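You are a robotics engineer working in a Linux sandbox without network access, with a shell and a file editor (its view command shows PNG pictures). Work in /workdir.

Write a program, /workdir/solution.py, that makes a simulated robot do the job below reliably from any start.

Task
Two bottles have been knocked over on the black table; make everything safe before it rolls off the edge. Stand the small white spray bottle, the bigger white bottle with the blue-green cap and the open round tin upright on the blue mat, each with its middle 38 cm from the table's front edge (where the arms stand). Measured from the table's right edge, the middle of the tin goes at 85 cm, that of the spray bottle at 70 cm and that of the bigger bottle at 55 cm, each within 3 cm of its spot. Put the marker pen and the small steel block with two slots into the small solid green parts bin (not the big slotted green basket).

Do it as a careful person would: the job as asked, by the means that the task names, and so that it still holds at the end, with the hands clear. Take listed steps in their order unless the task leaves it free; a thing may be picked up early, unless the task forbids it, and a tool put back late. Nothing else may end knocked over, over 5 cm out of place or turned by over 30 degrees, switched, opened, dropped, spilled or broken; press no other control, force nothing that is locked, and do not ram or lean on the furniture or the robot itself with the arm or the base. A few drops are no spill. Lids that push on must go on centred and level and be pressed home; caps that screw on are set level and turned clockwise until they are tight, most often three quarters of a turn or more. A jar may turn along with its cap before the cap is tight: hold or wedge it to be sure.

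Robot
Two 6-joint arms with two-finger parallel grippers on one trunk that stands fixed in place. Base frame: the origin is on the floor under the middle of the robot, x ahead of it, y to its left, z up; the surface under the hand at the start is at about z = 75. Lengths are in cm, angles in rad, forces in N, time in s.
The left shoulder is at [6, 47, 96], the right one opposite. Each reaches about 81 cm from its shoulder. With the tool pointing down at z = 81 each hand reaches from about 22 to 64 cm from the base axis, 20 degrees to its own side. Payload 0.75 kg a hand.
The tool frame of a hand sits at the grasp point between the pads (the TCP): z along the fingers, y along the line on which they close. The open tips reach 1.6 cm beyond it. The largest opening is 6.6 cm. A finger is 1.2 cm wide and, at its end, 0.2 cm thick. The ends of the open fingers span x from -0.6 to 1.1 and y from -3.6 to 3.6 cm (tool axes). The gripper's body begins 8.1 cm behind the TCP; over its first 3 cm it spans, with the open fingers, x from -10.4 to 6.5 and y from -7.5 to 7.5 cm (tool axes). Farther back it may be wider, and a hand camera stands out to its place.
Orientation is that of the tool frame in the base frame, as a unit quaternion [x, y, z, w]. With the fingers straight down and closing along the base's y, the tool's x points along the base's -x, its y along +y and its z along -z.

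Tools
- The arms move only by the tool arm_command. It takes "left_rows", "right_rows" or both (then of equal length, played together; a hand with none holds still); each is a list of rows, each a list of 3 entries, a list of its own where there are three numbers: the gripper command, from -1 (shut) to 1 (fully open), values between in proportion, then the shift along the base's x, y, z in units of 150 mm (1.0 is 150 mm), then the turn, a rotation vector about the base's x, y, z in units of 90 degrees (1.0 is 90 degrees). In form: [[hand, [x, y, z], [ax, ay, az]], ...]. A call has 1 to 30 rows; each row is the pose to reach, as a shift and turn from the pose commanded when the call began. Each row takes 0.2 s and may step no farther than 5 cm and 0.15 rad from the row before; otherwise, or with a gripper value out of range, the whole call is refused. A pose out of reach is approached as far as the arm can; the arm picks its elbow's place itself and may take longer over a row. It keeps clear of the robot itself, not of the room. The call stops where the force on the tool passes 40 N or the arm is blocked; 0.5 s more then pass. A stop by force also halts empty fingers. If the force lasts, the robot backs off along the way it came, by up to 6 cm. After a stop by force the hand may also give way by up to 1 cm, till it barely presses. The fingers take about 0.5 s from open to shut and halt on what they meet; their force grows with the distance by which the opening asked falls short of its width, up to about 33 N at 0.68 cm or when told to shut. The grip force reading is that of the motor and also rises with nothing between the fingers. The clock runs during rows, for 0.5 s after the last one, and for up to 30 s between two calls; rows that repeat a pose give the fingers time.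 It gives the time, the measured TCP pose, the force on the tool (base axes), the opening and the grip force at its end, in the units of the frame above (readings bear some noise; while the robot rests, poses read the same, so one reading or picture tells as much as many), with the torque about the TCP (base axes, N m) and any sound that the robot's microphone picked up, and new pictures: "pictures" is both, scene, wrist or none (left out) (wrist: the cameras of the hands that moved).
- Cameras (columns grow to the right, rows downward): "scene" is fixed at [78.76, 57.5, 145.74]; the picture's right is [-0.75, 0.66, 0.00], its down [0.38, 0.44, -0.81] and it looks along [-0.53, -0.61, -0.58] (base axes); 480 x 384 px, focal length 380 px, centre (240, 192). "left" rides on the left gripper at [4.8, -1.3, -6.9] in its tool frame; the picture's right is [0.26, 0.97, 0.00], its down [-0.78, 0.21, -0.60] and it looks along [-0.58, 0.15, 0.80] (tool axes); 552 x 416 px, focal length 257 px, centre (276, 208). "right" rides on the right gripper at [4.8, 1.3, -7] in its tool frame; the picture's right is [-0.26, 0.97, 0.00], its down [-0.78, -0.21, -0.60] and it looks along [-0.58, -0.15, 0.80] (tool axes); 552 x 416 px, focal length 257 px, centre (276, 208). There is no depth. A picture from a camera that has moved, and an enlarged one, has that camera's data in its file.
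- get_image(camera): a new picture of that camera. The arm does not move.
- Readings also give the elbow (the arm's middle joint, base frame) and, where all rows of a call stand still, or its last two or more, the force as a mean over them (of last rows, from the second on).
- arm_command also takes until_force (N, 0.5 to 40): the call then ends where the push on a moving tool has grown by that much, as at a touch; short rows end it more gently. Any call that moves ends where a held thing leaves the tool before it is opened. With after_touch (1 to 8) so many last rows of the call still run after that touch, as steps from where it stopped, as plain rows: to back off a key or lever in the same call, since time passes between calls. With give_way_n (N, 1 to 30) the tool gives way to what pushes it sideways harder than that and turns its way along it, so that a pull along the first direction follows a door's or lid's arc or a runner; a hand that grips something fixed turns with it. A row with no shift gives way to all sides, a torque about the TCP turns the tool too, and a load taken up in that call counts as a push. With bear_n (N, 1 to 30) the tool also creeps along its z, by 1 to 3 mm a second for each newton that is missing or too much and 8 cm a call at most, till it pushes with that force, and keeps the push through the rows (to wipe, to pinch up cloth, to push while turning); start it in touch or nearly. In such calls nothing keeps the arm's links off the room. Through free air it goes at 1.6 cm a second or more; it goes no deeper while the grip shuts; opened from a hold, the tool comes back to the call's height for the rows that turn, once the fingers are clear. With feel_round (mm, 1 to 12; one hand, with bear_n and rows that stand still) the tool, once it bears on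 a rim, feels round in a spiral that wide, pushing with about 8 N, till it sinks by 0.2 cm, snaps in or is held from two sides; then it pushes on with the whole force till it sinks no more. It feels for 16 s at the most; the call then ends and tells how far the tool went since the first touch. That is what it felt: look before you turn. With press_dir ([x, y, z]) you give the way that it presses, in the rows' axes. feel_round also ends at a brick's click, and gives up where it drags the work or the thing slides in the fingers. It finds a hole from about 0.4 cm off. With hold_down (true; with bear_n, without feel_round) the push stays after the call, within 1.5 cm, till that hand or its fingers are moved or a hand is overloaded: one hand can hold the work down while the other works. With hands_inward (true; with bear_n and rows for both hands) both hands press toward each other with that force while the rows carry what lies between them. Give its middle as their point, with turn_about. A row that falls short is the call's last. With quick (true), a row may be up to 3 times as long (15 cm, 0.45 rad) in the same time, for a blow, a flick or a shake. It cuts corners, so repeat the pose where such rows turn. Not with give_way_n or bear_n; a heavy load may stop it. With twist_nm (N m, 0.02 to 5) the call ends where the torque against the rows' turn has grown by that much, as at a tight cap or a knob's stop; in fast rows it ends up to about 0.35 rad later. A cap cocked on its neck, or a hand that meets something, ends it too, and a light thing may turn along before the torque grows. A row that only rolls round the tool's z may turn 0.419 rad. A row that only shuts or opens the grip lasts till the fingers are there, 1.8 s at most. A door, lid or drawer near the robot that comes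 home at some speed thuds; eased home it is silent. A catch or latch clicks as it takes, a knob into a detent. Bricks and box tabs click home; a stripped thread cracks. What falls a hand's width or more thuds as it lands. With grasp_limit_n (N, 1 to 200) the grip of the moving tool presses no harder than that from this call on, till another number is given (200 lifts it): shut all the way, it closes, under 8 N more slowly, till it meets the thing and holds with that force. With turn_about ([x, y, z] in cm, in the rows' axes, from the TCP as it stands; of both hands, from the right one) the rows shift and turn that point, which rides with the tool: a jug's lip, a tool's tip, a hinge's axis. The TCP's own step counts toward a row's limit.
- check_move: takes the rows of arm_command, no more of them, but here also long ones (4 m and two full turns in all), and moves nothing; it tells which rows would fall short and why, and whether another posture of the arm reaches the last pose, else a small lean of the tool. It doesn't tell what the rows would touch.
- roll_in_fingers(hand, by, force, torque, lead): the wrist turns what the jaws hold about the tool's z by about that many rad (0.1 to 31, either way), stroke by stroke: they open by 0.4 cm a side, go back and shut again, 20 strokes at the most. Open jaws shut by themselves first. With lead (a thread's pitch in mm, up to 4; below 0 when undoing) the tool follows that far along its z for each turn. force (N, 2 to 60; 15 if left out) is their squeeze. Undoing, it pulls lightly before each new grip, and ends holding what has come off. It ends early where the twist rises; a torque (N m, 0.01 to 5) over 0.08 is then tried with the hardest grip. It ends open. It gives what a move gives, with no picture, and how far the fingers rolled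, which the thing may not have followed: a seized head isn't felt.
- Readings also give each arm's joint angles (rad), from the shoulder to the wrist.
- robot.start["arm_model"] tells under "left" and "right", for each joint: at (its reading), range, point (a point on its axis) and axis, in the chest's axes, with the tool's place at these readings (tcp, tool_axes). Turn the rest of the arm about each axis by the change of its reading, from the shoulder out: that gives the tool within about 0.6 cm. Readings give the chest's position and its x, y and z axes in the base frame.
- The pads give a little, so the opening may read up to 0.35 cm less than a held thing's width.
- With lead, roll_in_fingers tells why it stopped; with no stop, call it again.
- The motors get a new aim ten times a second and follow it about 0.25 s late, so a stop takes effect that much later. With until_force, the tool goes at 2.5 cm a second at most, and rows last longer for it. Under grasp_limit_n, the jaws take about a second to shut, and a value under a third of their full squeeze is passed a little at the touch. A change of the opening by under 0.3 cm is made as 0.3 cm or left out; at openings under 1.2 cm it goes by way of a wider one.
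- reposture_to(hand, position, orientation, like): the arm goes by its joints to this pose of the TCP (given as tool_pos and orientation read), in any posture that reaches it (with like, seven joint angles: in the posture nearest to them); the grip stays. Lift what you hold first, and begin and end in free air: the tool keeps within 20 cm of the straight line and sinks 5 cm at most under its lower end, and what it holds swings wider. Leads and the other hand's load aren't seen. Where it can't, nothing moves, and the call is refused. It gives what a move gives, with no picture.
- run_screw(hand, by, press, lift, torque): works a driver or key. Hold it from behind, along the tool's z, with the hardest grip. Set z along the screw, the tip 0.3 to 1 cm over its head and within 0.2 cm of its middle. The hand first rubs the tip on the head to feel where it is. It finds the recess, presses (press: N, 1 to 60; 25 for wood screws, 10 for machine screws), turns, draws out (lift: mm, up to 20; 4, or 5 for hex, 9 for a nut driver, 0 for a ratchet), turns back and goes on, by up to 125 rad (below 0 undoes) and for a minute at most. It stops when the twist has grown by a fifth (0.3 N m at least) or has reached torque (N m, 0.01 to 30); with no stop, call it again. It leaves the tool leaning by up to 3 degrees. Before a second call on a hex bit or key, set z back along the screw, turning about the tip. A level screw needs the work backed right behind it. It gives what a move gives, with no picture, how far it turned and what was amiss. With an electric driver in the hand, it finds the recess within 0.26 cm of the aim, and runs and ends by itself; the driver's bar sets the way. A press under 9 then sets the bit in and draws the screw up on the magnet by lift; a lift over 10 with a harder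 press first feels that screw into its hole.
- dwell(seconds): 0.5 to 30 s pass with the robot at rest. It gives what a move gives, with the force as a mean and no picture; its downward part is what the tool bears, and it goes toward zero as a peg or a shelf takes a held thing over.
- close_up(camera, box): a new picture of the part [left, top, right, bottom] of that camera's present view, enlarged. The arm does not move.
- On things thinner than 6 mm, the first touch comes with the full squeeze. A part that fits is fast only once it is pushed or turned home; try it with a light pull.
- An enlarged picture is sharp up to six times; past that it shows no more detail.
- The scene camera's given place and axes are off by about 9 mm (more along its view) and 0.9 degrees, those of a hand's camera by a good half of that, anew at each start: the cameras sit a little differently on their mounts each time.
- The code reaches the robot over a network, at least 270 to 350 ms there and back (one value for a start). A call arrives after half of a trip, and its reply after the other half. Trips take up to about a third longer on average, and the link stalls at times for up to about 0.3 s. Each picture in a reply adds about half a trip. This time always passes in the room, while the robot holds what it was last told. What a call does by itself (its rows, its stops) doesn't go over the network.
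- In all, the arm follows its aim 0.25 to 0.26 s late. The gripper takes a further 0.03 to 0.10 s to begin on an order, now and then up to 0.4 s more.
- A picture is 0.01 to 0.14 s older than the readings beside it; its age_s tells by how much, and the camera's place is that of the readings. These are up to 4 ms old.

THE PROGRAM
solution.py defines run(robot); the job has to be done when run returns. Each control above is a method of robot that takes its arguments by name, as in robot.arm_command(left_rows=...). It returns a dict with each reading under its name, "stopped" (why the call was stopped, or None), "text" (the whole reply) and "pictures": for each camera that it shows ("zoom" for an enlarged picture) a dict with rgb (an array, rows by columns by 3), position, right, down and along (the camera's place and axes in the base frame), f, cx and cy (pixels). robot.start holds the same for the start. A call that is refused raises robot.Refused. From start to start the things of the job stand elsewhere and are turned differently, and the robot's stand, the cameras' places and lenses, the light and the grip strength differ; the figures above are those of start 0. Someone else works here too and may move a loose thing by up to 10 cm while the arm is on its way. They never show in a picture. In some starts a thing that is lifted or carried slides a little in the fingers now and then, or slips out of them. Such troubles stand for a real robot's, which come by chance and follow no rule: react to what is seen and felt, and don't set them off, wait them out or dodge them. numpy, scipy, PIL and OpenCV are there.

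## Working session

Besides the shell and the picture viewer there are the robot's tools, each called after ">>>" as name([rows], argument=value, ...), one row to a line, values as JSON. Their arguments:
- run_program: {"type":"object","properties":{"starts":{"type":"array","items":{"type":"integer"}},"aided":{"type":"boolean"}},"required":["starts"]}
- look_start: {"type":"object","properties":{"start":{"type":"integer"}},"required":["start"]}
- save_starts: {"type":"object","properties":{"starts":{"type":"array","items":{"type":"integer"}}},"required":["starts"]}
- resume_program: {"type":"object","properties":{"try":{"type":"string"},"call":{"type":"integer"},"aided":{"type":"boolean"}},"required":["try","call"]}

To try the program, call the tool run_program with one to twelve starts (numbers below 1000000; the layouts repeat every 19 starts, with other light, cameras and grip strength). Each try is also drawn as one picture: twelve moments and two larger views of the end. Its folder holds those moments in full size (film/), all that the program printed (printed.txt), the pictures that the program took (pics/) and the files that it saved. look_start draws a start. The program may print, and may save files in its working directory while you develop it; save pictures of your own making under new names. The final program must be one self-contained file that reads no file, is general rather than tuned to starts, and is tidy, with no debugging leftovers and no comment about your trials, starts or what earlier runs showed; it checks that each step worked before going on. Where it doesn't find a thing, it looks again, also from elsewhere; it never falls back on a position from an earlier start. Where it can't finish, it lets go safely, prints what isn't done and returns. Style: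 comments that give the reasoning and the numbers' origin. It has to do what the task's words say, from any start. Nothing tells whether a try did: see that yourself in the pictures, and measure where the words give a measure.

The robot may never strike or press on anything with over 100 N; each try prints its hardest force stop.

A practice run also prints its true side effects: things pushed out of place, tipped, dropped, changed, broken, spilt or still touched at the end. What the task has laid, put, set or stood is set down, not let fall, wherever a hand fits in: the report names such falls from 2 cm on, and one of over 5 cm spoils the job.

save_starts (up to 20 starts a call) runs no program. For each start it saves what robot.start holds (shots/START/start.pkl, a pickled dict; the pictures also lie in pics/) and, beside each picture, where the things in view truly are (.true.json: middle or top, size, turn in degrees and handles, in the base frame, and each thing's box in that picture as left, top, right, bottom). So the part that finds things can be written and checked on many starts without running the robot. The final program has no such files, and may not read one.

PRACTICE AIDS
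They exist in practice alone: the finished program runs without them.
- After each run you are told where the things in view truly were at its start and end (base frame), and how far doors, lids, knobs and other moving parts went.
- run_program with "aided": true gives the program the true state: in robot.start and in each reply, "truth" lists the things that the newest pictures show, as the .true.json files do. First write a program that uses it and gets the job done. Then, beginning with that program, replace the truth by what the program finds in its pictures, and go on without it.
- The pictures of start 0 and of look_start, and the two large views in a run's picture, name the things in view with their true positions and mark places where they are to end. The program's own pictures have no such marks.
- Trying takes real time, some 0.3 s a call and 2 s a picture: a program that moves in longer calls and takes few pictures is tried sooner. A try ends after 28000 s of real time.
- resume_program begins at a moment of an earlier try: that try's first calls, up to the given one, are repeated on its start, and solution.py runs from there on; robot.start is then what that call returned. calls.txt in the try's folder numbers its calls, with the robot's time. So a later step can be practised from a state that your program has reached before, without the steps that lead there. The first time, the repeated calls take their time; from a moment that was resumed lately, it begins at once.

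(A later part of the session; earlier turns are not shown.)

View /workdir/view/scene0.png

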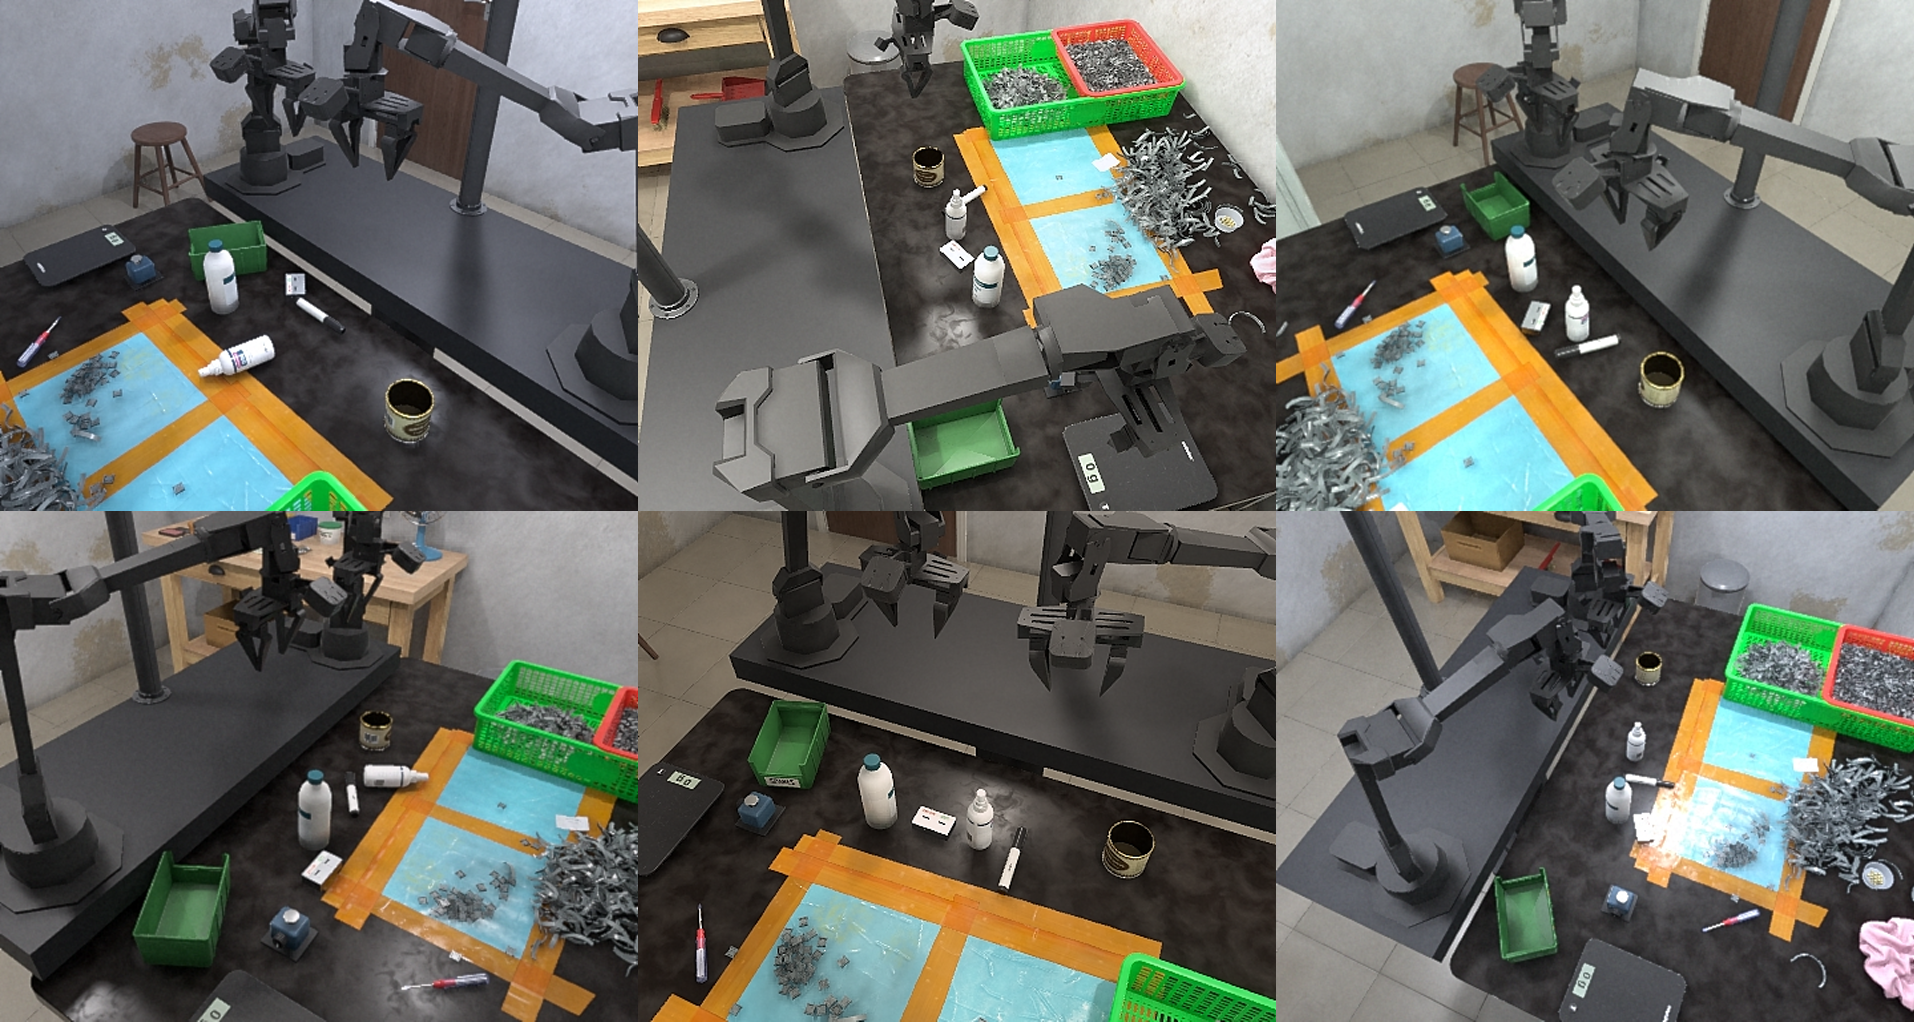

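View /workdir/view/scene1.png

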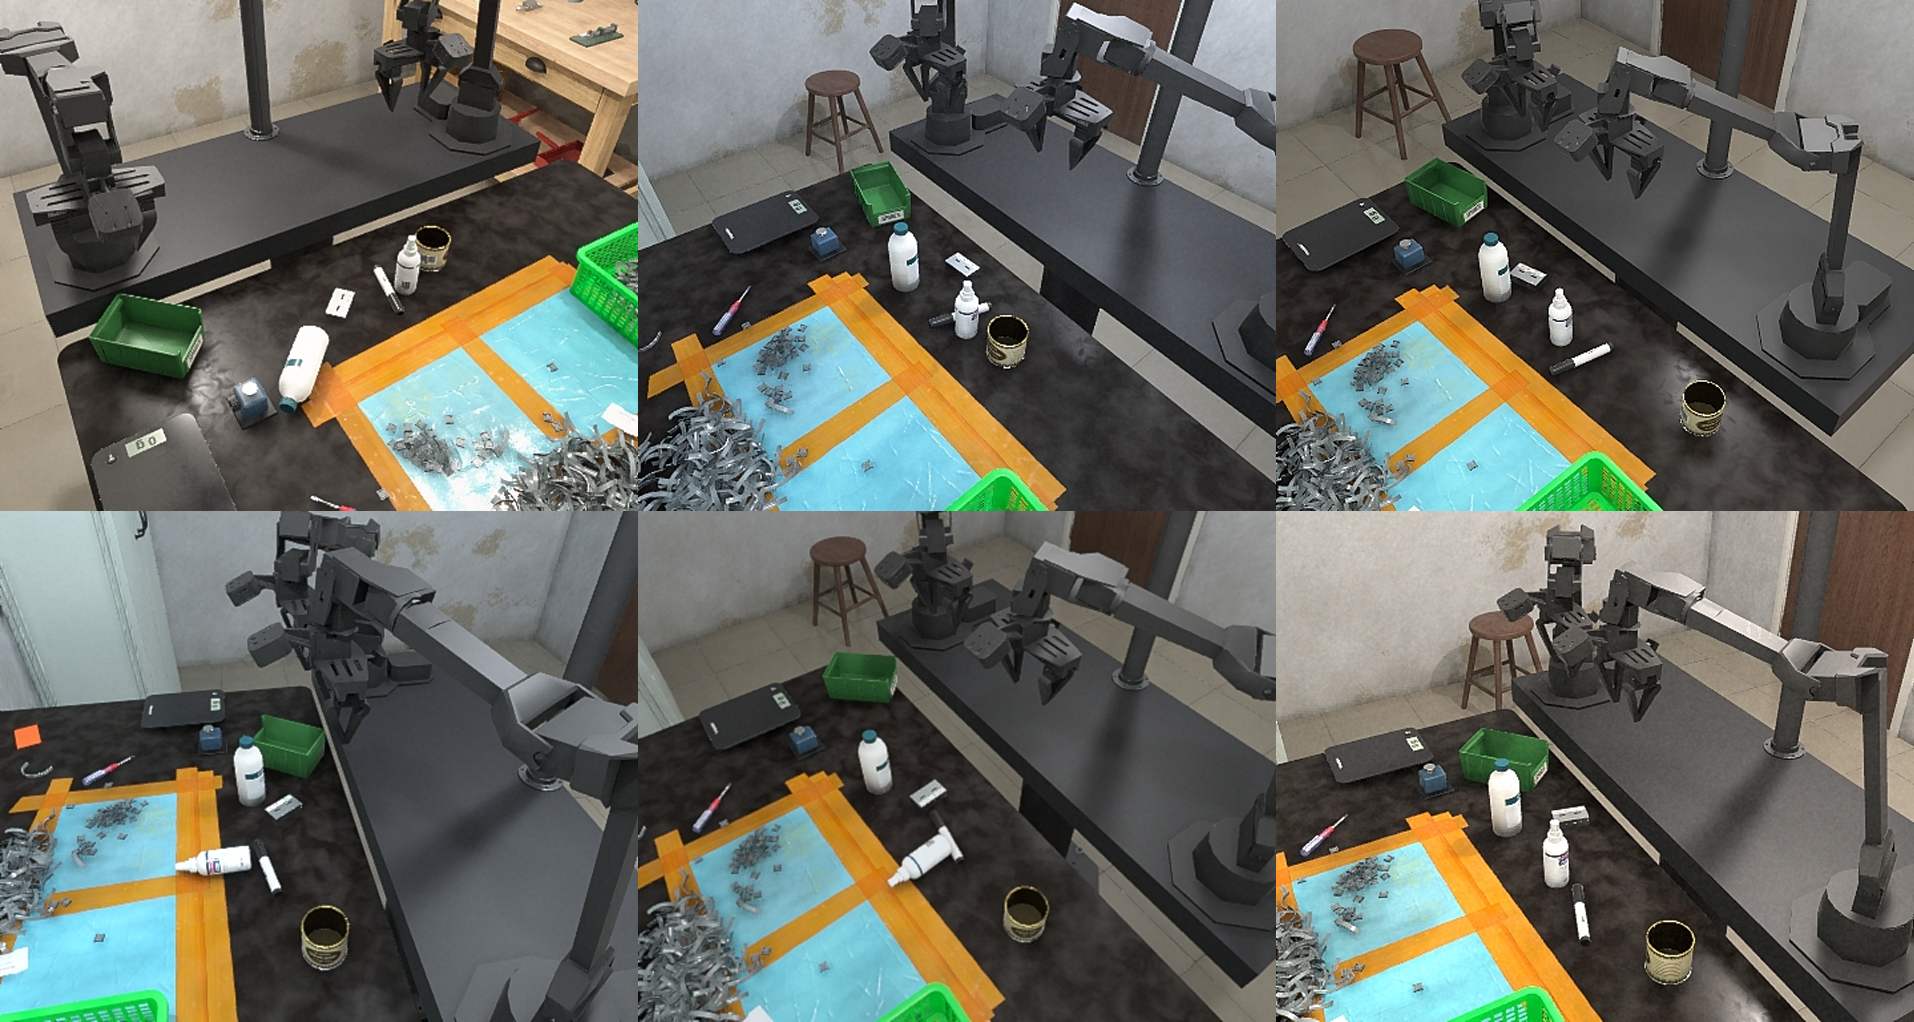

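View /workdir/view/scene2.png

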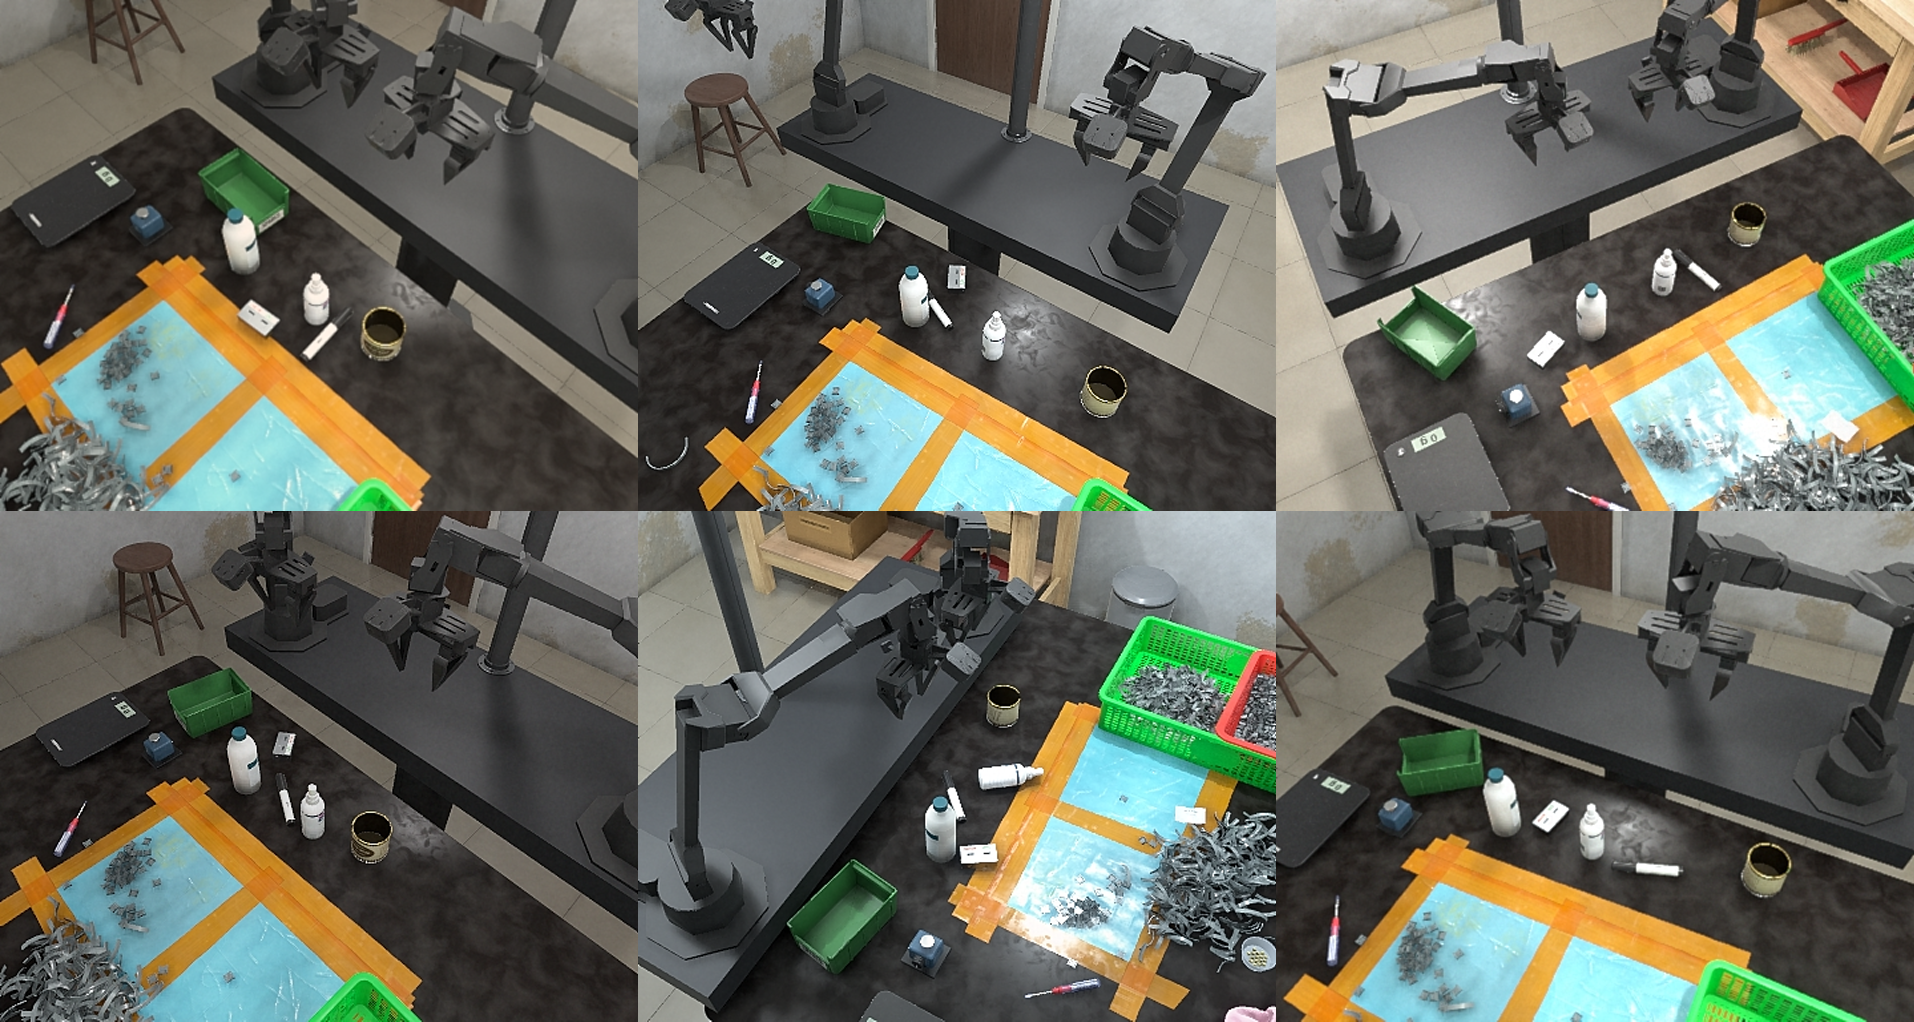

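>>> look_start(start=13)

```text
clock: 0.0
left_tool_pos: [26.59, 39.68, 118.41]
left_orientation: [0.0, 1.0, 0.001, -0.003]
left_force: [-0.1, 0.1, 0.4]
left_ft_torque: [0.05, 0.04, 0.01]
left_finger_gap: 6.6
left_grasp_force: 0.0
left_joint angles: [0.34, -0.374, 0.0, 1.524, 0.002, 1.998, 0.34]
left_elbow: [0.89, 48.8, 126.1]
right_tool_pos: [30.07, -47.03, 115.85]
right_orientation: [-0.001, 1.0, -0.001, -0.004]
right_force: [-0.6, 0.1, -1.1]
right_ft_torque: [0.04, -0.04, -0.02]
right_finger_gap: 6.6
right_grasp_force: 0.1
right_joint angles: [0.0, -0.335, 0.0, 1.583, -0.002, 1.901, -0.003]
right_elbow: [1.7, -46.99, 126.3]
chest position: [0.01, 0.0, 96.01]
chest axes: [[1.0, 0.0, 0.0], [0.0, 1.0, 0.0], [0.0, 0.0, 1.0]]
pictures: runs/002_start13/pics/000_scene.png, runs/002_start13/pics/000_right.png, runs/002_start13/pics/000_left.png
```

```bash
cd /workdir; python3 -c "
import pickle,numpy as np,cv2
ims=[pickle.load(open(f'shots/{s}/start.pkl','rb'))['pictures'] for s in range(19)]
rows=[np.hstack([ims[s]['right']['rgb'],ims[s]['left']['rgb'],ims[s+1]['right']['rgb']]) for s in (5,12,17)]
cv2.imwrite(f'view/hand0.png',np.vstack(rows)[:,:,::-1])
"
```

```text
(no output)
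```

View /workdir/view/hand0.png

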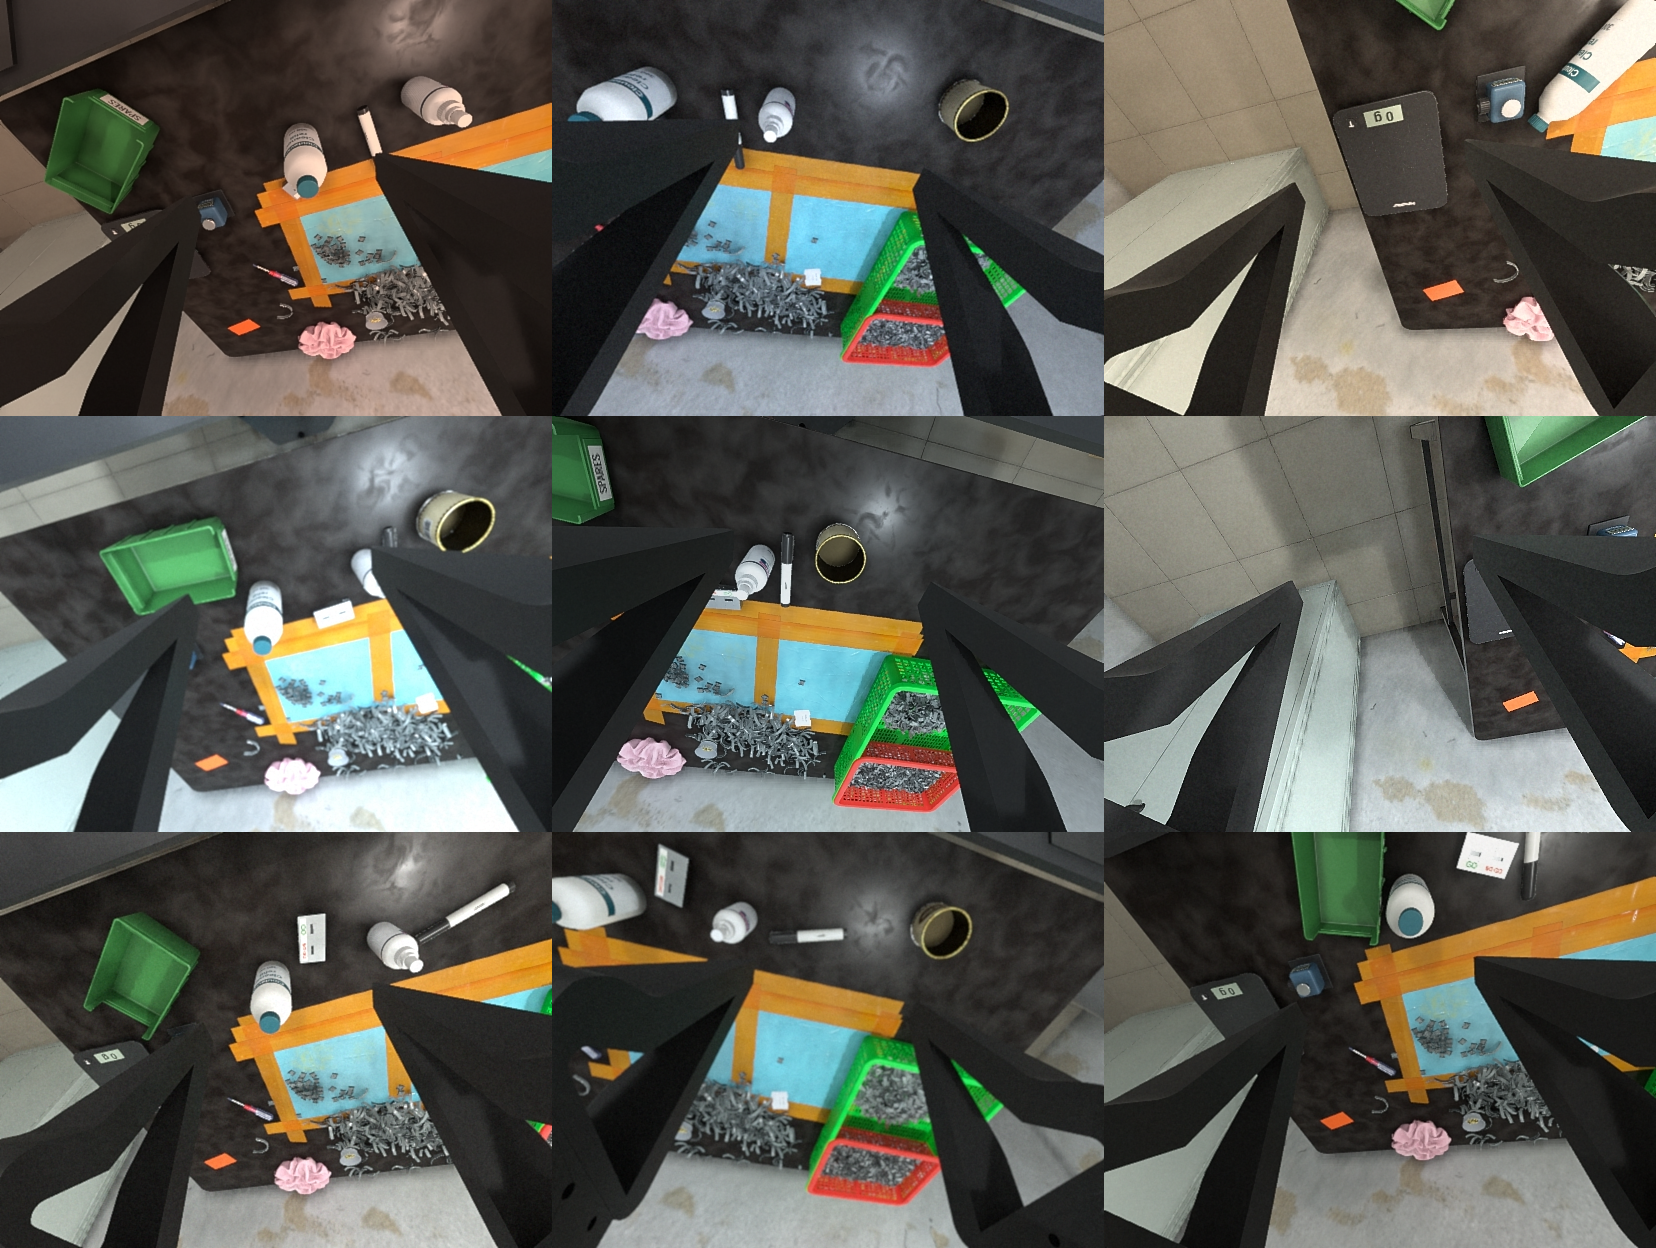

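View /workdir/runs/002_start13/pics/000_scene.png

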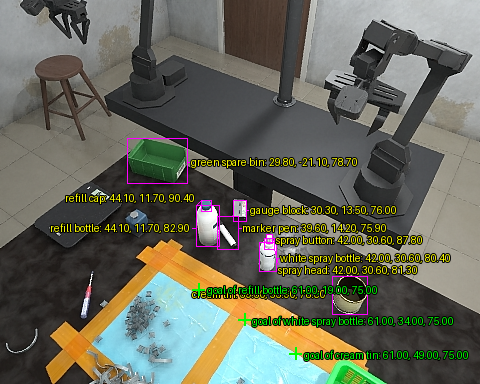

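>>> save_starts(starts=[19,20,21,22,23,24,25,26,27,28,29,30,31,32,33,34,35,36,37,1000])

```text
shots/19: start.pkl, pics/000_scene.true.json, pics/000_right.true.json, pics/000_left.true.json
shots/20: start.pkl, pics/000_scene.true.json, pics/000_right.true.json, pics/000_left.true.json
shots/21: start.pkl, pics/000_scene.true.json, pics/000_right.true.json, pics/000_left.true.json
shots/22: start.pkl, pics/000_scene.true.json, pics/000_right.true.json, pics/000_left.true.json
shots/23: start.pkl, pics/000_scene.true.json, pics/000_right.true.json, pics/000_left.true.json
shots/24: start.pkl, pics/000_scene.true.json, pics/000_right.true.json, pics/000_left.true.json
shots/25: start.pkl, pics/000_scene.true.json, pics/000_right.true.json, pics/000_left.true.json
shots/26: start.pkl, pics/000_scene.true.json, pics/000_right.true.json, pics/000_left.true.json
shots/27: start.pkl, pics/000_scene.true.json, pics/000_right.true.json, pics/000_left.true.json
shots/28: start.pkl, pics/000_scene.true.json, pics/000_right.true.json, pics/000_left.true.json
shots/29: start.pkl, pics/000_scene.true.json, pics/000_right.true.json, pics/000_left.true.json
shots/30: start.pkl, pics/000_scene.true.json, pics/000_right.true.json, pics/000_left.true.json
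shots/31: start.pkl, pics/000_scene.true.json, pics/000_right.true.json, pics/000_left.true.json
shots/32: start.pkl, pics/000_scene.true.json, pics/000_right.true.json, pics/000_left.true.json
shots/33: start.pkl, pics/000_scene.true.json, pics/000_right.true.json, pics/000_left.true.json
shots/34: start.pkl, pics/000_scene.true.json, pics/000_right.true.json, pics/000_left.true.json
shots/35: start.pkl, pics/000_scene.true.json, pics/000_right.true.json, pics/000_left.true.json
shots/36: start.pkl, pics/000_scene.true.json, pics/000_right.true.json, pics/000_left.true.json
shots/37: start.pkl, pics/000_scene.true.json, pics/000_right.true.json, pics/000_left.true.json
shots/1000: start.pkl, pics/000_scene.true.json, pics/000_right.true.json, pics/000_left.true.json
```

```bash
cd /workdir; cat > dev_common.py <<'EOF'
import json,pickle,numpy as np
def truth(s):
    th={}
    for c in ['scene','left','right']:
        for t in json.load(open(f'/workdir/shots/{s}/pics/000_{c}.true.json'))['things']:
            if t['name'] not in th or 'size' in t: th[t['name']]=t
    return th
def start(s):
    return pickle.load(open(f'/workdir/shots/{s}/start.pkl','rb'))
EOF
python3 -c "
from dev_common import *
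for s in list(range(19,38))+[1000]:
    a,b=truth(s),truth(s%19)
    d=start(s)
    print(s, max(np.abs(np.array(a[n].get('centre',a[n].get('top')))-np.array(b[n].get('centre',b[n].get('top')))).max() for n in a if n in b), d['pictures']['scene']['position'], d['pictures']['scene']['f'], d['left_tool_pos'], d['right_tool_pos'])
"; pip list 2>/dev/null | head -60; free -g
```

```text
19 0.3000000000000007 [ 81.06  59.63 195.55] 527.5 [27.45, 9.32, 111.62] [25.93, -12.85, 114.74]
20 0.19999999999999574 [ 86.27 -59.09 157.96] 444.2 [30.21, 18.53, 111.64] [39.67, -47.03, 111.11]
21 0.0 [ 76.24  39.35 162.39] 377.6 [25.8, 13.35, 111.66] [27.28, -9.85, 111.58]
22 0.10000000000000142 [ 96.72 -58.73 145.15] 437.8 [27.39, 9.64, 111.57] [26.01, -12.89, 111.66]
23 0.0 [ 96.88  -3.06 165.81] 397.1 [30.91, 17.39, 111.62] [27.2, -10.04, 111.61]
24 0.0 [ 93.94 -26.32 175.99] 421.7 [25.95, 12.98, 111.65] [26.39, -12.03, 111.63]
25 0.0 [ 80.07  47.62 157.47] 371.6 [26.38, 12.1, 114.8] [30.09, -46.99, 115.85]
26 0.0 [ 90.    52.49 145.45] 366.8 [27.07, 10.52, 114.28] [26.07, -12.7, 115.01]
27 0.0 [ 74.6  -53.46 172.1 ] 389.8 [30.11, 18.63, 111.64] [27.91, -8.02, 111.6]
28 0.5999999999999996 [ 59.9   47.71 166.17] 364.9 [25.52, 13.81, 114.57] [28.04, -7.42, 111.52]
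29 0.40000000000000036 [ 65.87  60.88 156.69] 372.5 [26.12, 12.66, 111.62] [27.61, -8.94, 111.58]
30 0.0 [ 71.67 -41.96 170.04] 385.4 [30.26, 18.47, 111.64] [26.63, -11.42, 111.62]
31 0.0 [ 66.59  62.43 143.08] 354.9 [26.96, 10.75, 111.59] [30.9, -17.38, 111.64]
32 0.30000000000000426 [ 67.74 -63.47 166.85] 455.2 [36.83, 42.92, 111.73] [30.07, -47.06, 115.84]
33 0.0 [ 87.97  53.32 152.93] 385.6 [25.98, 13.06, 111.66] [26.36, -12.04, 111.64]
34 0.0 [ 99.35  77.34 163.66] 527.5 [28.08, 7.5, 111.47] [29.53, -19.6, 111.71]
35 0.1999999999999993 [ 71.46  46.34 160.28] 372.0 [27.66, 8.89, 111.55] [27.05, -10.39, 111.6]
36 0.0 [ 74.82  54.3  162.67] 388.7 [30.32, 18.29, 111.68] [28.14, -7.14, 111.6]
37 0.1999999999999993 [ 91.6  -33.93 155.21] 366.3 [27.17, 10.29, 111.61] [25.83, -13.08, 111.71]
1000 0.0 [ 98.46 -21.43 164.12] 375.1 [27.58, 8.92, 111.59] [31.06, -17.05, 111.62]
               total        used        free      shared  buff/cache   available
Mem:               3           0           3           0           0           3
Swap:              0           0           0
```

```bash
cd /workdir; cat > solution.py <<'EOF'
import numpy as np, pickle, time
from scipy.spatial.transform import Rotation as Rot

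def tool_R(heading, tilt, roll=0.0):
    down = np.diag([-1.0, 1.0, -1.0])
    return (Rot.from_euler('z', heading) * Rot.from_euler('y', -tilt)).as_matrix() @ down @ Rot.from_euler('z', roll).as_matrix()

def run(robot):
    log = []
    st = {'r': robot.start}
    def rec(tag, r):
        log.append((tag, r))
        if 'left_tool_pos' in r: st['r'] = r
        return r
    rec('start', robot.start)
    def move(hand, p, R, grip=1.0, pictures='none'):
        r = st['r']
        p0 = np.array(r[hand + '_tool_pos']); R0 = Rot.from_quat(r[hand + '_orientation'])
        d = np.array(p) - p0; w = (Rot.from_matrix(R) * R0.inv()).as_rotvec()
        n = int(max(np.ceil(np.linalg.norm(d) / 3.5), np.ceil(np.linalg.norm(w) / 0.12), 1))
        rows = [[grip, list(d * k / n / 15), list(w * k / n / (np.pi / 2))] for k in range(1, n + 1)]
        r = rec('move', robot.arm_command(**{hand + '_rows': rows}, pictures=pictures))
        print(hand, 'want', np.round(p, 2), 'got', r[hand + '_tool_pos'], 'rot err', np.round(np.degrees((Rot.from_quat(r[hand + '_orientation']) * Rot.from_matrix(R).inv()).as_rotvec()), 1), r['stopped'], r[hand + '_force'], r['clock'])
        return r
    r = rec('zoom', robot.close_up(camera='scene', box=[140, 160, 260, 256]))
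    print(r['text'], r.keys(), {k: v for k, v in r['pictures']['zoom'].items() if k != 'rgb'}, r['pictures']['zoom']['rgb'].shape)
    rec('zoom', robot.close_up(camera='scene', box=[150, 215, 270, 311]))
    rec('zoom', robot.close_up(camera='scene', box=[0, 150, 290, 384]))
    rec('zoom', robot.close_up(camera='scene', box=[200, 20, 340, 150]))
    d = np.radians
    r = move('left', [30, 40, 108], tool_R(0, 0), pictures='wrist'); print(r['text'])
    for hand, s in (('right', -1), ('left', 1)):
        for p, h, t, ro in [([40, 15, 108], 0, 0, 0), ([40, 15, 108], 0, -20, 0), ([45, 10, 100], 0, -15, 0), ([45, 10, 100], -40, 0, 0), ([48, 8, 98], -40, 20, 0),
                            ([55, 5, 98], -40, 35, 0), ([48, 20, 96], -30, 0, 0), ([48, 20, 96], -30, 0, 50), ([48, 20, 96], -30, 0, -50), ([50, 25, 110], -20, -10, 0), ([35, 5, 104], -20, 0, 0), ([40, 15, 108], 0, 0, 0), ([30, 40, 108], 0, 0, 0)]:
            move(hand, [p[0], s * p[1], p[2]], tool_R(d(h) * s, d(t), d(ro) * s), pictures='both' if ro == 50 else 'wrist')
        move(hand, [30, s * 40, 108], tool_R(0, 0), grip=0.0, pictures='wrist')
        move(hand, [30, s * 40, 108], tool_R(0, 0), grip=-1.0)
        rec('img', robot.get_image(camera=hand))
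    r = robot.check_move(left_rows=[[1, [3, 0, 0], [0, 0, 0]]]); print(r)
    r = rec('zoom', robot.close_up(camera='scene', box=[0, 0, 480, 384]))
    pickle.dump(log, open('log.pkl', 'wb'))
EOF
```

```text
(no output)
```

>>> run_program(starts=[0], aided=true)

```text
start 0: the program ran to its end; ended at 71 s after 39 calls; force stops 0; side effects: none; picture: runs/004_start0/film.png
truly, at the start (base frame, cm): white spray bottle middle [45.6, -1.7, 77.1], turned -103.0 degrees; blue mat top [59.0, 0.0, 75.0], turned -90.0 degrees; refill bottle middle [39.0, -18.2, 82.9], turned -90.0 degrees; cream tin middle [33.2, 27.0, 78.3], turned 172.0 degrees; gauge block middle [24.7, -11.9, 76.0], turned 51.0 degrees; green spare bin middle [29.6, -30.5, 78.7], turned 61.0 degrees; marker pen middle [26.7, -1.7, 75.8], turned 93.0 degrees; refill cap middle [39.0, -18.2, 90.4], turned -90.0 degrees; spray head middle [46.5, -1.9, 77.1], turned -103.0 degrees
truly, at the end (base frame, cm): white spray bottle middle [45.6, -1.7, 77.1], turned -103.0 degrees; blue mat top [59.0, 0.0, 75.0], turned -90.0 degrees; refill bottle middle [39.0, -18.2, 82.9], turned -90.0 degrees; cream tin middle [33.2, 27.0, 78.3], turned 172.0 degrees; gauge block middle [24.7, -11.9, 76.0], turned 51.0 degrees; green spare bin middle [29.6, -30.5, 78.7], turned 61.0 degrees; marker pen middle [26.7, -1.7, 75.8], turned 93.0 degrees; refill cap middle [39.0, -18.2, 90.4], turned -90.0 degrees; counter key middle [47.9, -39.0, 80.8], slid to -0.0 (shut 0.0, open 0.6); tally counter middle [47.5, -39.0, 77.3], turned -90.0 degrees; parts scale tare button middle [46.4, -62.3, 76.9], slid to -0.0 (shut 0.0, open 0.2); parts scale middle [55.0, -56.8, 75.9], turned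 -90.0 degrees
truly, parts that move: spray button slides from 0 (shut) to 5 (open) mm: -0 at the start, -0 to -0 on the way, -0 at the end; counter key slides from 0 (shut) to 6 (open) mm: -0 at the start, -0 to -0 on the way, -0 at the end; reset knob turns from 0 (shut) to 360 (open) degrees: -0 at the start, -0 to -0 on the way, -0 at the end; parts scale tare button slides from 0 (shut) to 2 (open) mm: -0 at the start, -0 to -0 on the way, -0 at the end
nt [48 20 96] got [47.93, 20.17, 98.13] rot err [ 3.1 -0.5 -0.8] None [-10.8, 9.0, -1.6] 57.8
left want [ 50  25 110] got [50.07, 23.42, 106.96] rot err [-0.3 -4.1  9.8] None [-20.3, 10.7, -17.0] 59.8
left want [ 35   5 104] got [34.48, 5.49, 104.02] rot err [ 1.4  1.6 -0.2] None [-13.2, 18.2, -7.7] 62.2
left want [ 40  15 108] got [40.2, 14.29, 106.48] rot err [ 1.   0.9 -0.3] None [18.6, -18.6, 8.0] 64.1
left want [ 30  40 108] got [30.24, 40.26, 109.59] rot err [-1.1 -0.9  0.7] None [10.0, -3.5, 5.4] 66.7
left want [ 30  40 108] got [29.79, 40.23, 108.1] rot err [-0.5  0.3  0. ] None [10.6, -1.6, 6.1] 68.0
left want [ 30  40 108] got [29.81, 40.04, 108.06] rot err [ 0.3 -0.1 -0.1] None [4.5, -0.4, 2.7] 69.2
{'stopped': None, 'text': 'left hand would fall short: row 1 (row 1: the arm is stretched; short by 17.5 cm and 0.0 rad; no clear posture reaches the last pose from here)', 'left hand would fall short': 'row 1 (row 1: the arm is stretched; short by 17.5 cm and 0.0 rad; no clear posture reaches the last pose from here)', 'truth': [{'name': 'white spray bottle', 'centre': [45.6, -1.7, 77.1], 'size': [4.4, 4.4, 10.8], 'yaw': -103.0, 'tilt': 90, 'foot_top_z': [74.4, 79.9]}, {'name': 'blue mat', 'top': [59.0, 0.0, 75.0], 'size': [44.0, 14.0], 'yaw': -90.0}, {'name': 'refill bottle', 'centre': [39.0, -18.2, 82.9], 'size':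 [5.8, 5.8, 15.8], 'yaw': -90.0, 'tilt': 0, 'foot_top_z': [75.0, 90.8]}, {'name': 'cream tin', 'centre': [33.2, 27.0, 78.3], 'size': [7.2, 7.2, 6.6], 'yaw': 172.0, 'tilt': 0, 'foot_top_z': [75.0, 81.6]}, {'name': 'green spare bin', 'centre': [29.6, -30.5, 78.7], 'size': [11.0, 17.0, 7.5], 'yaw': 61.0, 'tilt': 0, 'foot_top_z': [75.0, 82.5], 'handles': [[36.8, -34.5, 78.7]]}, {'name': 'refill cap', 'centre': [39.0, -18.2, 90.4], 'size': [2.7, 2.7, 1.4], 'yaw': -90.0, 'tilt': 0, 'foot_top_z': [89.7, 91.1]}, {'name': 'counter key', 'centre': [47.9, -39.0, 80.8], 'handles': [[47.9, -39.0, 81.0]], 'moves': 'slides', 'axis': [0.0, 0.0, -1.0], 'now': -0.0, 'shut_open': [0.0, 0.6]}, {'name': 'tally counter', 'centre': [47.5, -39.0, 77.3], 'size': [6.6, 7.0, 4.6], 'yaw': -90.0, 'tilt': 0, 'foot_top_z': [75.0, 79.6]}, {'name': 'parts scale tare button', 'centre': [46.4, -62.3, 76.9], 'handles': [[46.4, -62.3, 77.1]], 'moves': 'slides', 'axis': [0.0, 0.0, -1.0], 'now': -0.0, 'shut_open': [0.0, 0.2]}, {'name': 'parts scale', 'centre': [55.0, -56.8, 75.9], 'size': [17.0, 22.0, 1.8], 'yaw': -90.0, 'tilt': 0, 'foot_top_z': [75.0, 76.8]}], 'pictures': {}}
```

```bash
cd /workdir; ls runs/004_start0 runs/004_start0/pics | head -30; cut -c1-330 runs/004_start0/printed.txt; head -8 runs/004_start0/calls.txt | cut -c1-200
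```

```text
runs/004_start0:
calls.txt
film
film.png
log.pkl
pics
printed.txt
solution.py

runs/004_start0/pics:
000_left.json
000_left.png
000_right.json
000_right.png
000_scene.json
000_scene.png
001_zoom.json
001_zoom.png
002_zoom.json
002_zoom.png
003_zoom.json
003_zoom.png
004_zoom.json
004_zoom.png
005_left.json
005_left.png
006_right.json
006_right.png
008_right.json
008_right.png
4.00 times; it has an f, cx and cy of its own dict_keys(['stopped', 'text', '4.00 times; it has an f, cx and cy of its own', 'truth', 'pictures']) {'position': array([ 78.76,  57.5 , 145.74]), 'right': array([-0.7531,  0.6579,  0.    ]), 'down': array([ 0.3831,  0.4385, -0.813 ]), 'along': array([-0.5349, -0.6123, -0.5822]), 'f'
left want [ 30  40 108] got [30.06, 40.01, 108.28] rot err [-0.3  0.8  0.1] None [11.0, -4.5, 6.5] 4.5
clock: 4.5
left_tool_pos: [30.06, 40.01, 108.28]
left_orientation: [-0.001, 1.0, -0.003, -0.007]
left_force: [11.0, -4.5, 6.5]
left_ft_torque: [0.17, 0.31, 0.0]
left_finger_gap: 6.59
left_grasp_force: 0.1
left_joint angles: [0.274, -0.349, 0.0, 1.852, 0.01, 1.649, 0.276]
left_elbow: [1.5, 48.3, 126.2]
right_tool_pos: [26.78, -11.02, 114.34]
right_orientation: [-0.002, 1.0, -0.006, -0.004]
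right_force: [-4.9, -8.6, -7.4]
right_ft_torque: [0.28, -0.06, 0.04]
right_finger_gap: 6.59
right_grasp_force: 0.1
right_joint angles: [1.047, 0.278, 0.0, 0.915, 0.002, 1.963, 1.044]
right_elbow: [13.01, -34.91, 123.2]
left joints allow a turn about the tool's z of: [3.316, -2.793]
chest position: [-0.0, -0.0, 96.0]
chest axes: [[1.0, 0.0, 0.0], [0.0, 1.0, 0.0], [0.0, 0.0, 1.0]]
right want [ 40 -15 108] got [39.76, -15.33, 108.09] rot err [-0.2  0.5 -0.1] None [-16.7, -15.7, -11.7] 6.6
right want [ 40 -15 108] got [40.14, -14.87, 107.86] rot err [ 0.6 -2.4 -0.3] None [-23.9, -17.7, -14.9] 8.1
right want [ 45 -10 100] got [42.26, -12.96, 104.23] rot err [ 0.6  1.6 -0.4] None [6.5, 4.4, 6.2] 9.6
right want [ 45 -10 100] got [45.04, -9.76, 98.25] rot err [-1.2  1.9  0.1] None [27.5, 25.5, 9.0] 12.1
right want [48 -8 98] got [47.79, -7.94, 97.94] rot err [-0.1 -0.   0.4] None [19.6, 18.3, 4.7] 13.9
right want [55 -5 98] got [54.63, -5.35, 99.27] rot err [ 0.7 -0.6  0.1] None [-18.9, -17.3, -5.1] 15.5
right want [ 48 -20  96] got [48.45, -19.49, 95.13] rot err [-0.1 -0.1 -0.1] None [21.2, 14.3, 2.3] 17.8
right want [ 48 -20  96] got [47.93, -20.26, 95.97] rot err [ 0.3  1.8 -0.4] None [8.2, 4.6, -2.9] 20.4
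right want [ 48 -20  96] got [47.89, -20.24, 97.17] rot err [-2.8 -0.2  0.5] None [-15.8, -10.4, -6.0] 24.6
right want [ 50 -25 110] got [49.59, -23.59, 107.04] rot err [ -0.3  -2.7 -10. ] None [-13.5, -7.0, -6.3] 26.7
right want [ 35  -5 104] got [34.91, -5.46, 103.96] rot err [-0.4  0.4  0. ] None [-15.3, -22.1, -10.1] 29.1
right want [ 40 -15 108] got [40.26, -14.08, 106.91] rot err [-0.6  0.   0.3] None [18.6, 18.1, 9.4] 30.9
right want [ 30 -40 108] got [30.21, -40.25, 109.44] rot err [ 0.8 -0.3 -0.3] None [11.0, 4.2, 6.0] 33.5
right want [ 30 -40 108] got [29.8, -40.24, 108.03] rot err [ 0.3  0.1 -0.2] None [10.8, 2.6, 8.2] 35.2
right want [ 30 -40 108] got [29.84, -40.02, 108.01] rot err [ 0.2 -0.2  0.3] None [4.4, -0.4, 3.7] 36.9
left want [ 40  15 108] got [39.73, 15.27, 107.99] rot err [-0.3 -0.3 -0.2] None [-13.8, 14.1, -10.3] 39.9
left want [ 40  15 108] got [40.31, 14.52, 107.84] rot err [-0.3 -4.3 -0.2] None [-25.5, 19.5, -19.4] 41.5
left want [ 45  10 100] got [42.74, 12.43, 104.06] rot err [-1.4 -0.5  0.4] None [-21.5, 16.5, -18.1] 43.0
left want [ 45  10 100] got [44.42, 10.49, 98.18] rot err [3.8 2.7 0.2] None [25.4, -23.4, 6.4] 45.3
left want [48  8 98] got [47.92, 7.91, 97.78] rot err [ 0.2 -0.1 -0.1] None [18.7, -17.7, 2.5] 47.2
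left want [55  5 98] got [54.55, 5.32, 99.86] rot err [-1.2 -1.3 -0.2] None [-16.2, 13.8, -3.6] 48.8
left want [48 20 96] got [48.43, 19.5, 94.61] rot err [ 0.4  0.6 -0.1] None [19.7, -13.2, 0.2] 51.0
left want [48 20 96] got [47.98, 20.23, 95.71] rot err [-0.6  2.1  0.6] None [9.9, -6.6, -4.7] 53.6
left want [48 20 96] got [47.93, 20.17, 98.13] rot err [ 3.1 -0.5 -0.8] None [-10.8, 9.0, -1.6] 57.8
left want [ 50  25 110] got [50.07, 23.42, 106.96] rot err [-0.3 -4.1  9.8] None [-20.3, 10.7, -17.0] 59.8
left want [ 35   5 104] got [34.48, 5.49, 104.02] rot err [ 1.4  1.6 -0.2] None [-13.2, 18.2, -7.7] 62.2
left want [ 40  15 108] got [40.2, 14.29, 106.48] rot err [ 1.   0.9 -0.3] None [18.6, -18.6, 8.0] 64.1
left want [ 30  40 108] got [30.24, 40.26, 109.59] rot err [-1.1 -0.9  0.7] None [10.0, -3.5, 5.4] 66.7
left want [ 30  40 108] got [29.79, 40.23, 108.1] rot err [-0.5  0.3  0. ] None [10.6, -1.6, 6.1] 68.0
left want [ 30  40 108] got [29.81, 40.04, 108.06] rot err [ 0.3 -0.1 -0.1] None [4.5, -0.4, 2.7] 69.2
{'stopped': None, 'text': 'left hand would fall short: row 1 (row 1: the arm is stretched; short by 17.5 cm and 0.0 rad; no clear posture reaches the last pose from here)', 'left hand would fall short': 'row 1 (row 1: the arm is stretched; short by 17.5 cm and 0.0 rad; no clear posture reaches the last pose from here)', 'truth':
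1 0.2 s close_up
2 0.8 s close_up
3 1.2 s close_up
4 1.7 s close_up
5 4.5 s arm_command
6 6.6 s arm_command
7 8.1 s arm_command
8 9.6 s arm_command
```

```bash
cd /workdir; head -1 runs/004_start0/printed.txt | cut -c300-; python3 -c "
import pickle,numpy as np,cv2
L=pickle.load(open('runs/004_start0/log.pkl','rb'))
z=[r['pictures']['zoom']['rgb'] for t,r in L if t=='zoom']
print([a.shape for a in z])
z=[cv2.resize(a,(720,576),interpolation=cv2.INTER_CUBIC) for a in z[:4]]
cv2.imwrite('view/z.png',np.vstack([np.hstack(z[:2]),np.hstack(z[2:])])[:,:,::-1])
w=[r['pictures']['right']['rgb'] for t,r in L[1:] if 'right' in r['pictures']]
print(len(w))
cv2.imwrite('view/w.png',np.vstack([np.hstack([w[i] for i in q]) for q in ([1,3,4],[5,7,8],[9,13,14])])[:,:,::-1])
"
```

```text
0.5349, -0.6123, -0.5822]), 'f': 1520.7, 'cx': 400.0, 'cy': 128.0, 'age_s': 0.038} (384, 480, 3)
[(384, 480, 3), (384, 480, 3), (384, 480, 3), (384, 480, 3), (384, 480, 3)]
15
```

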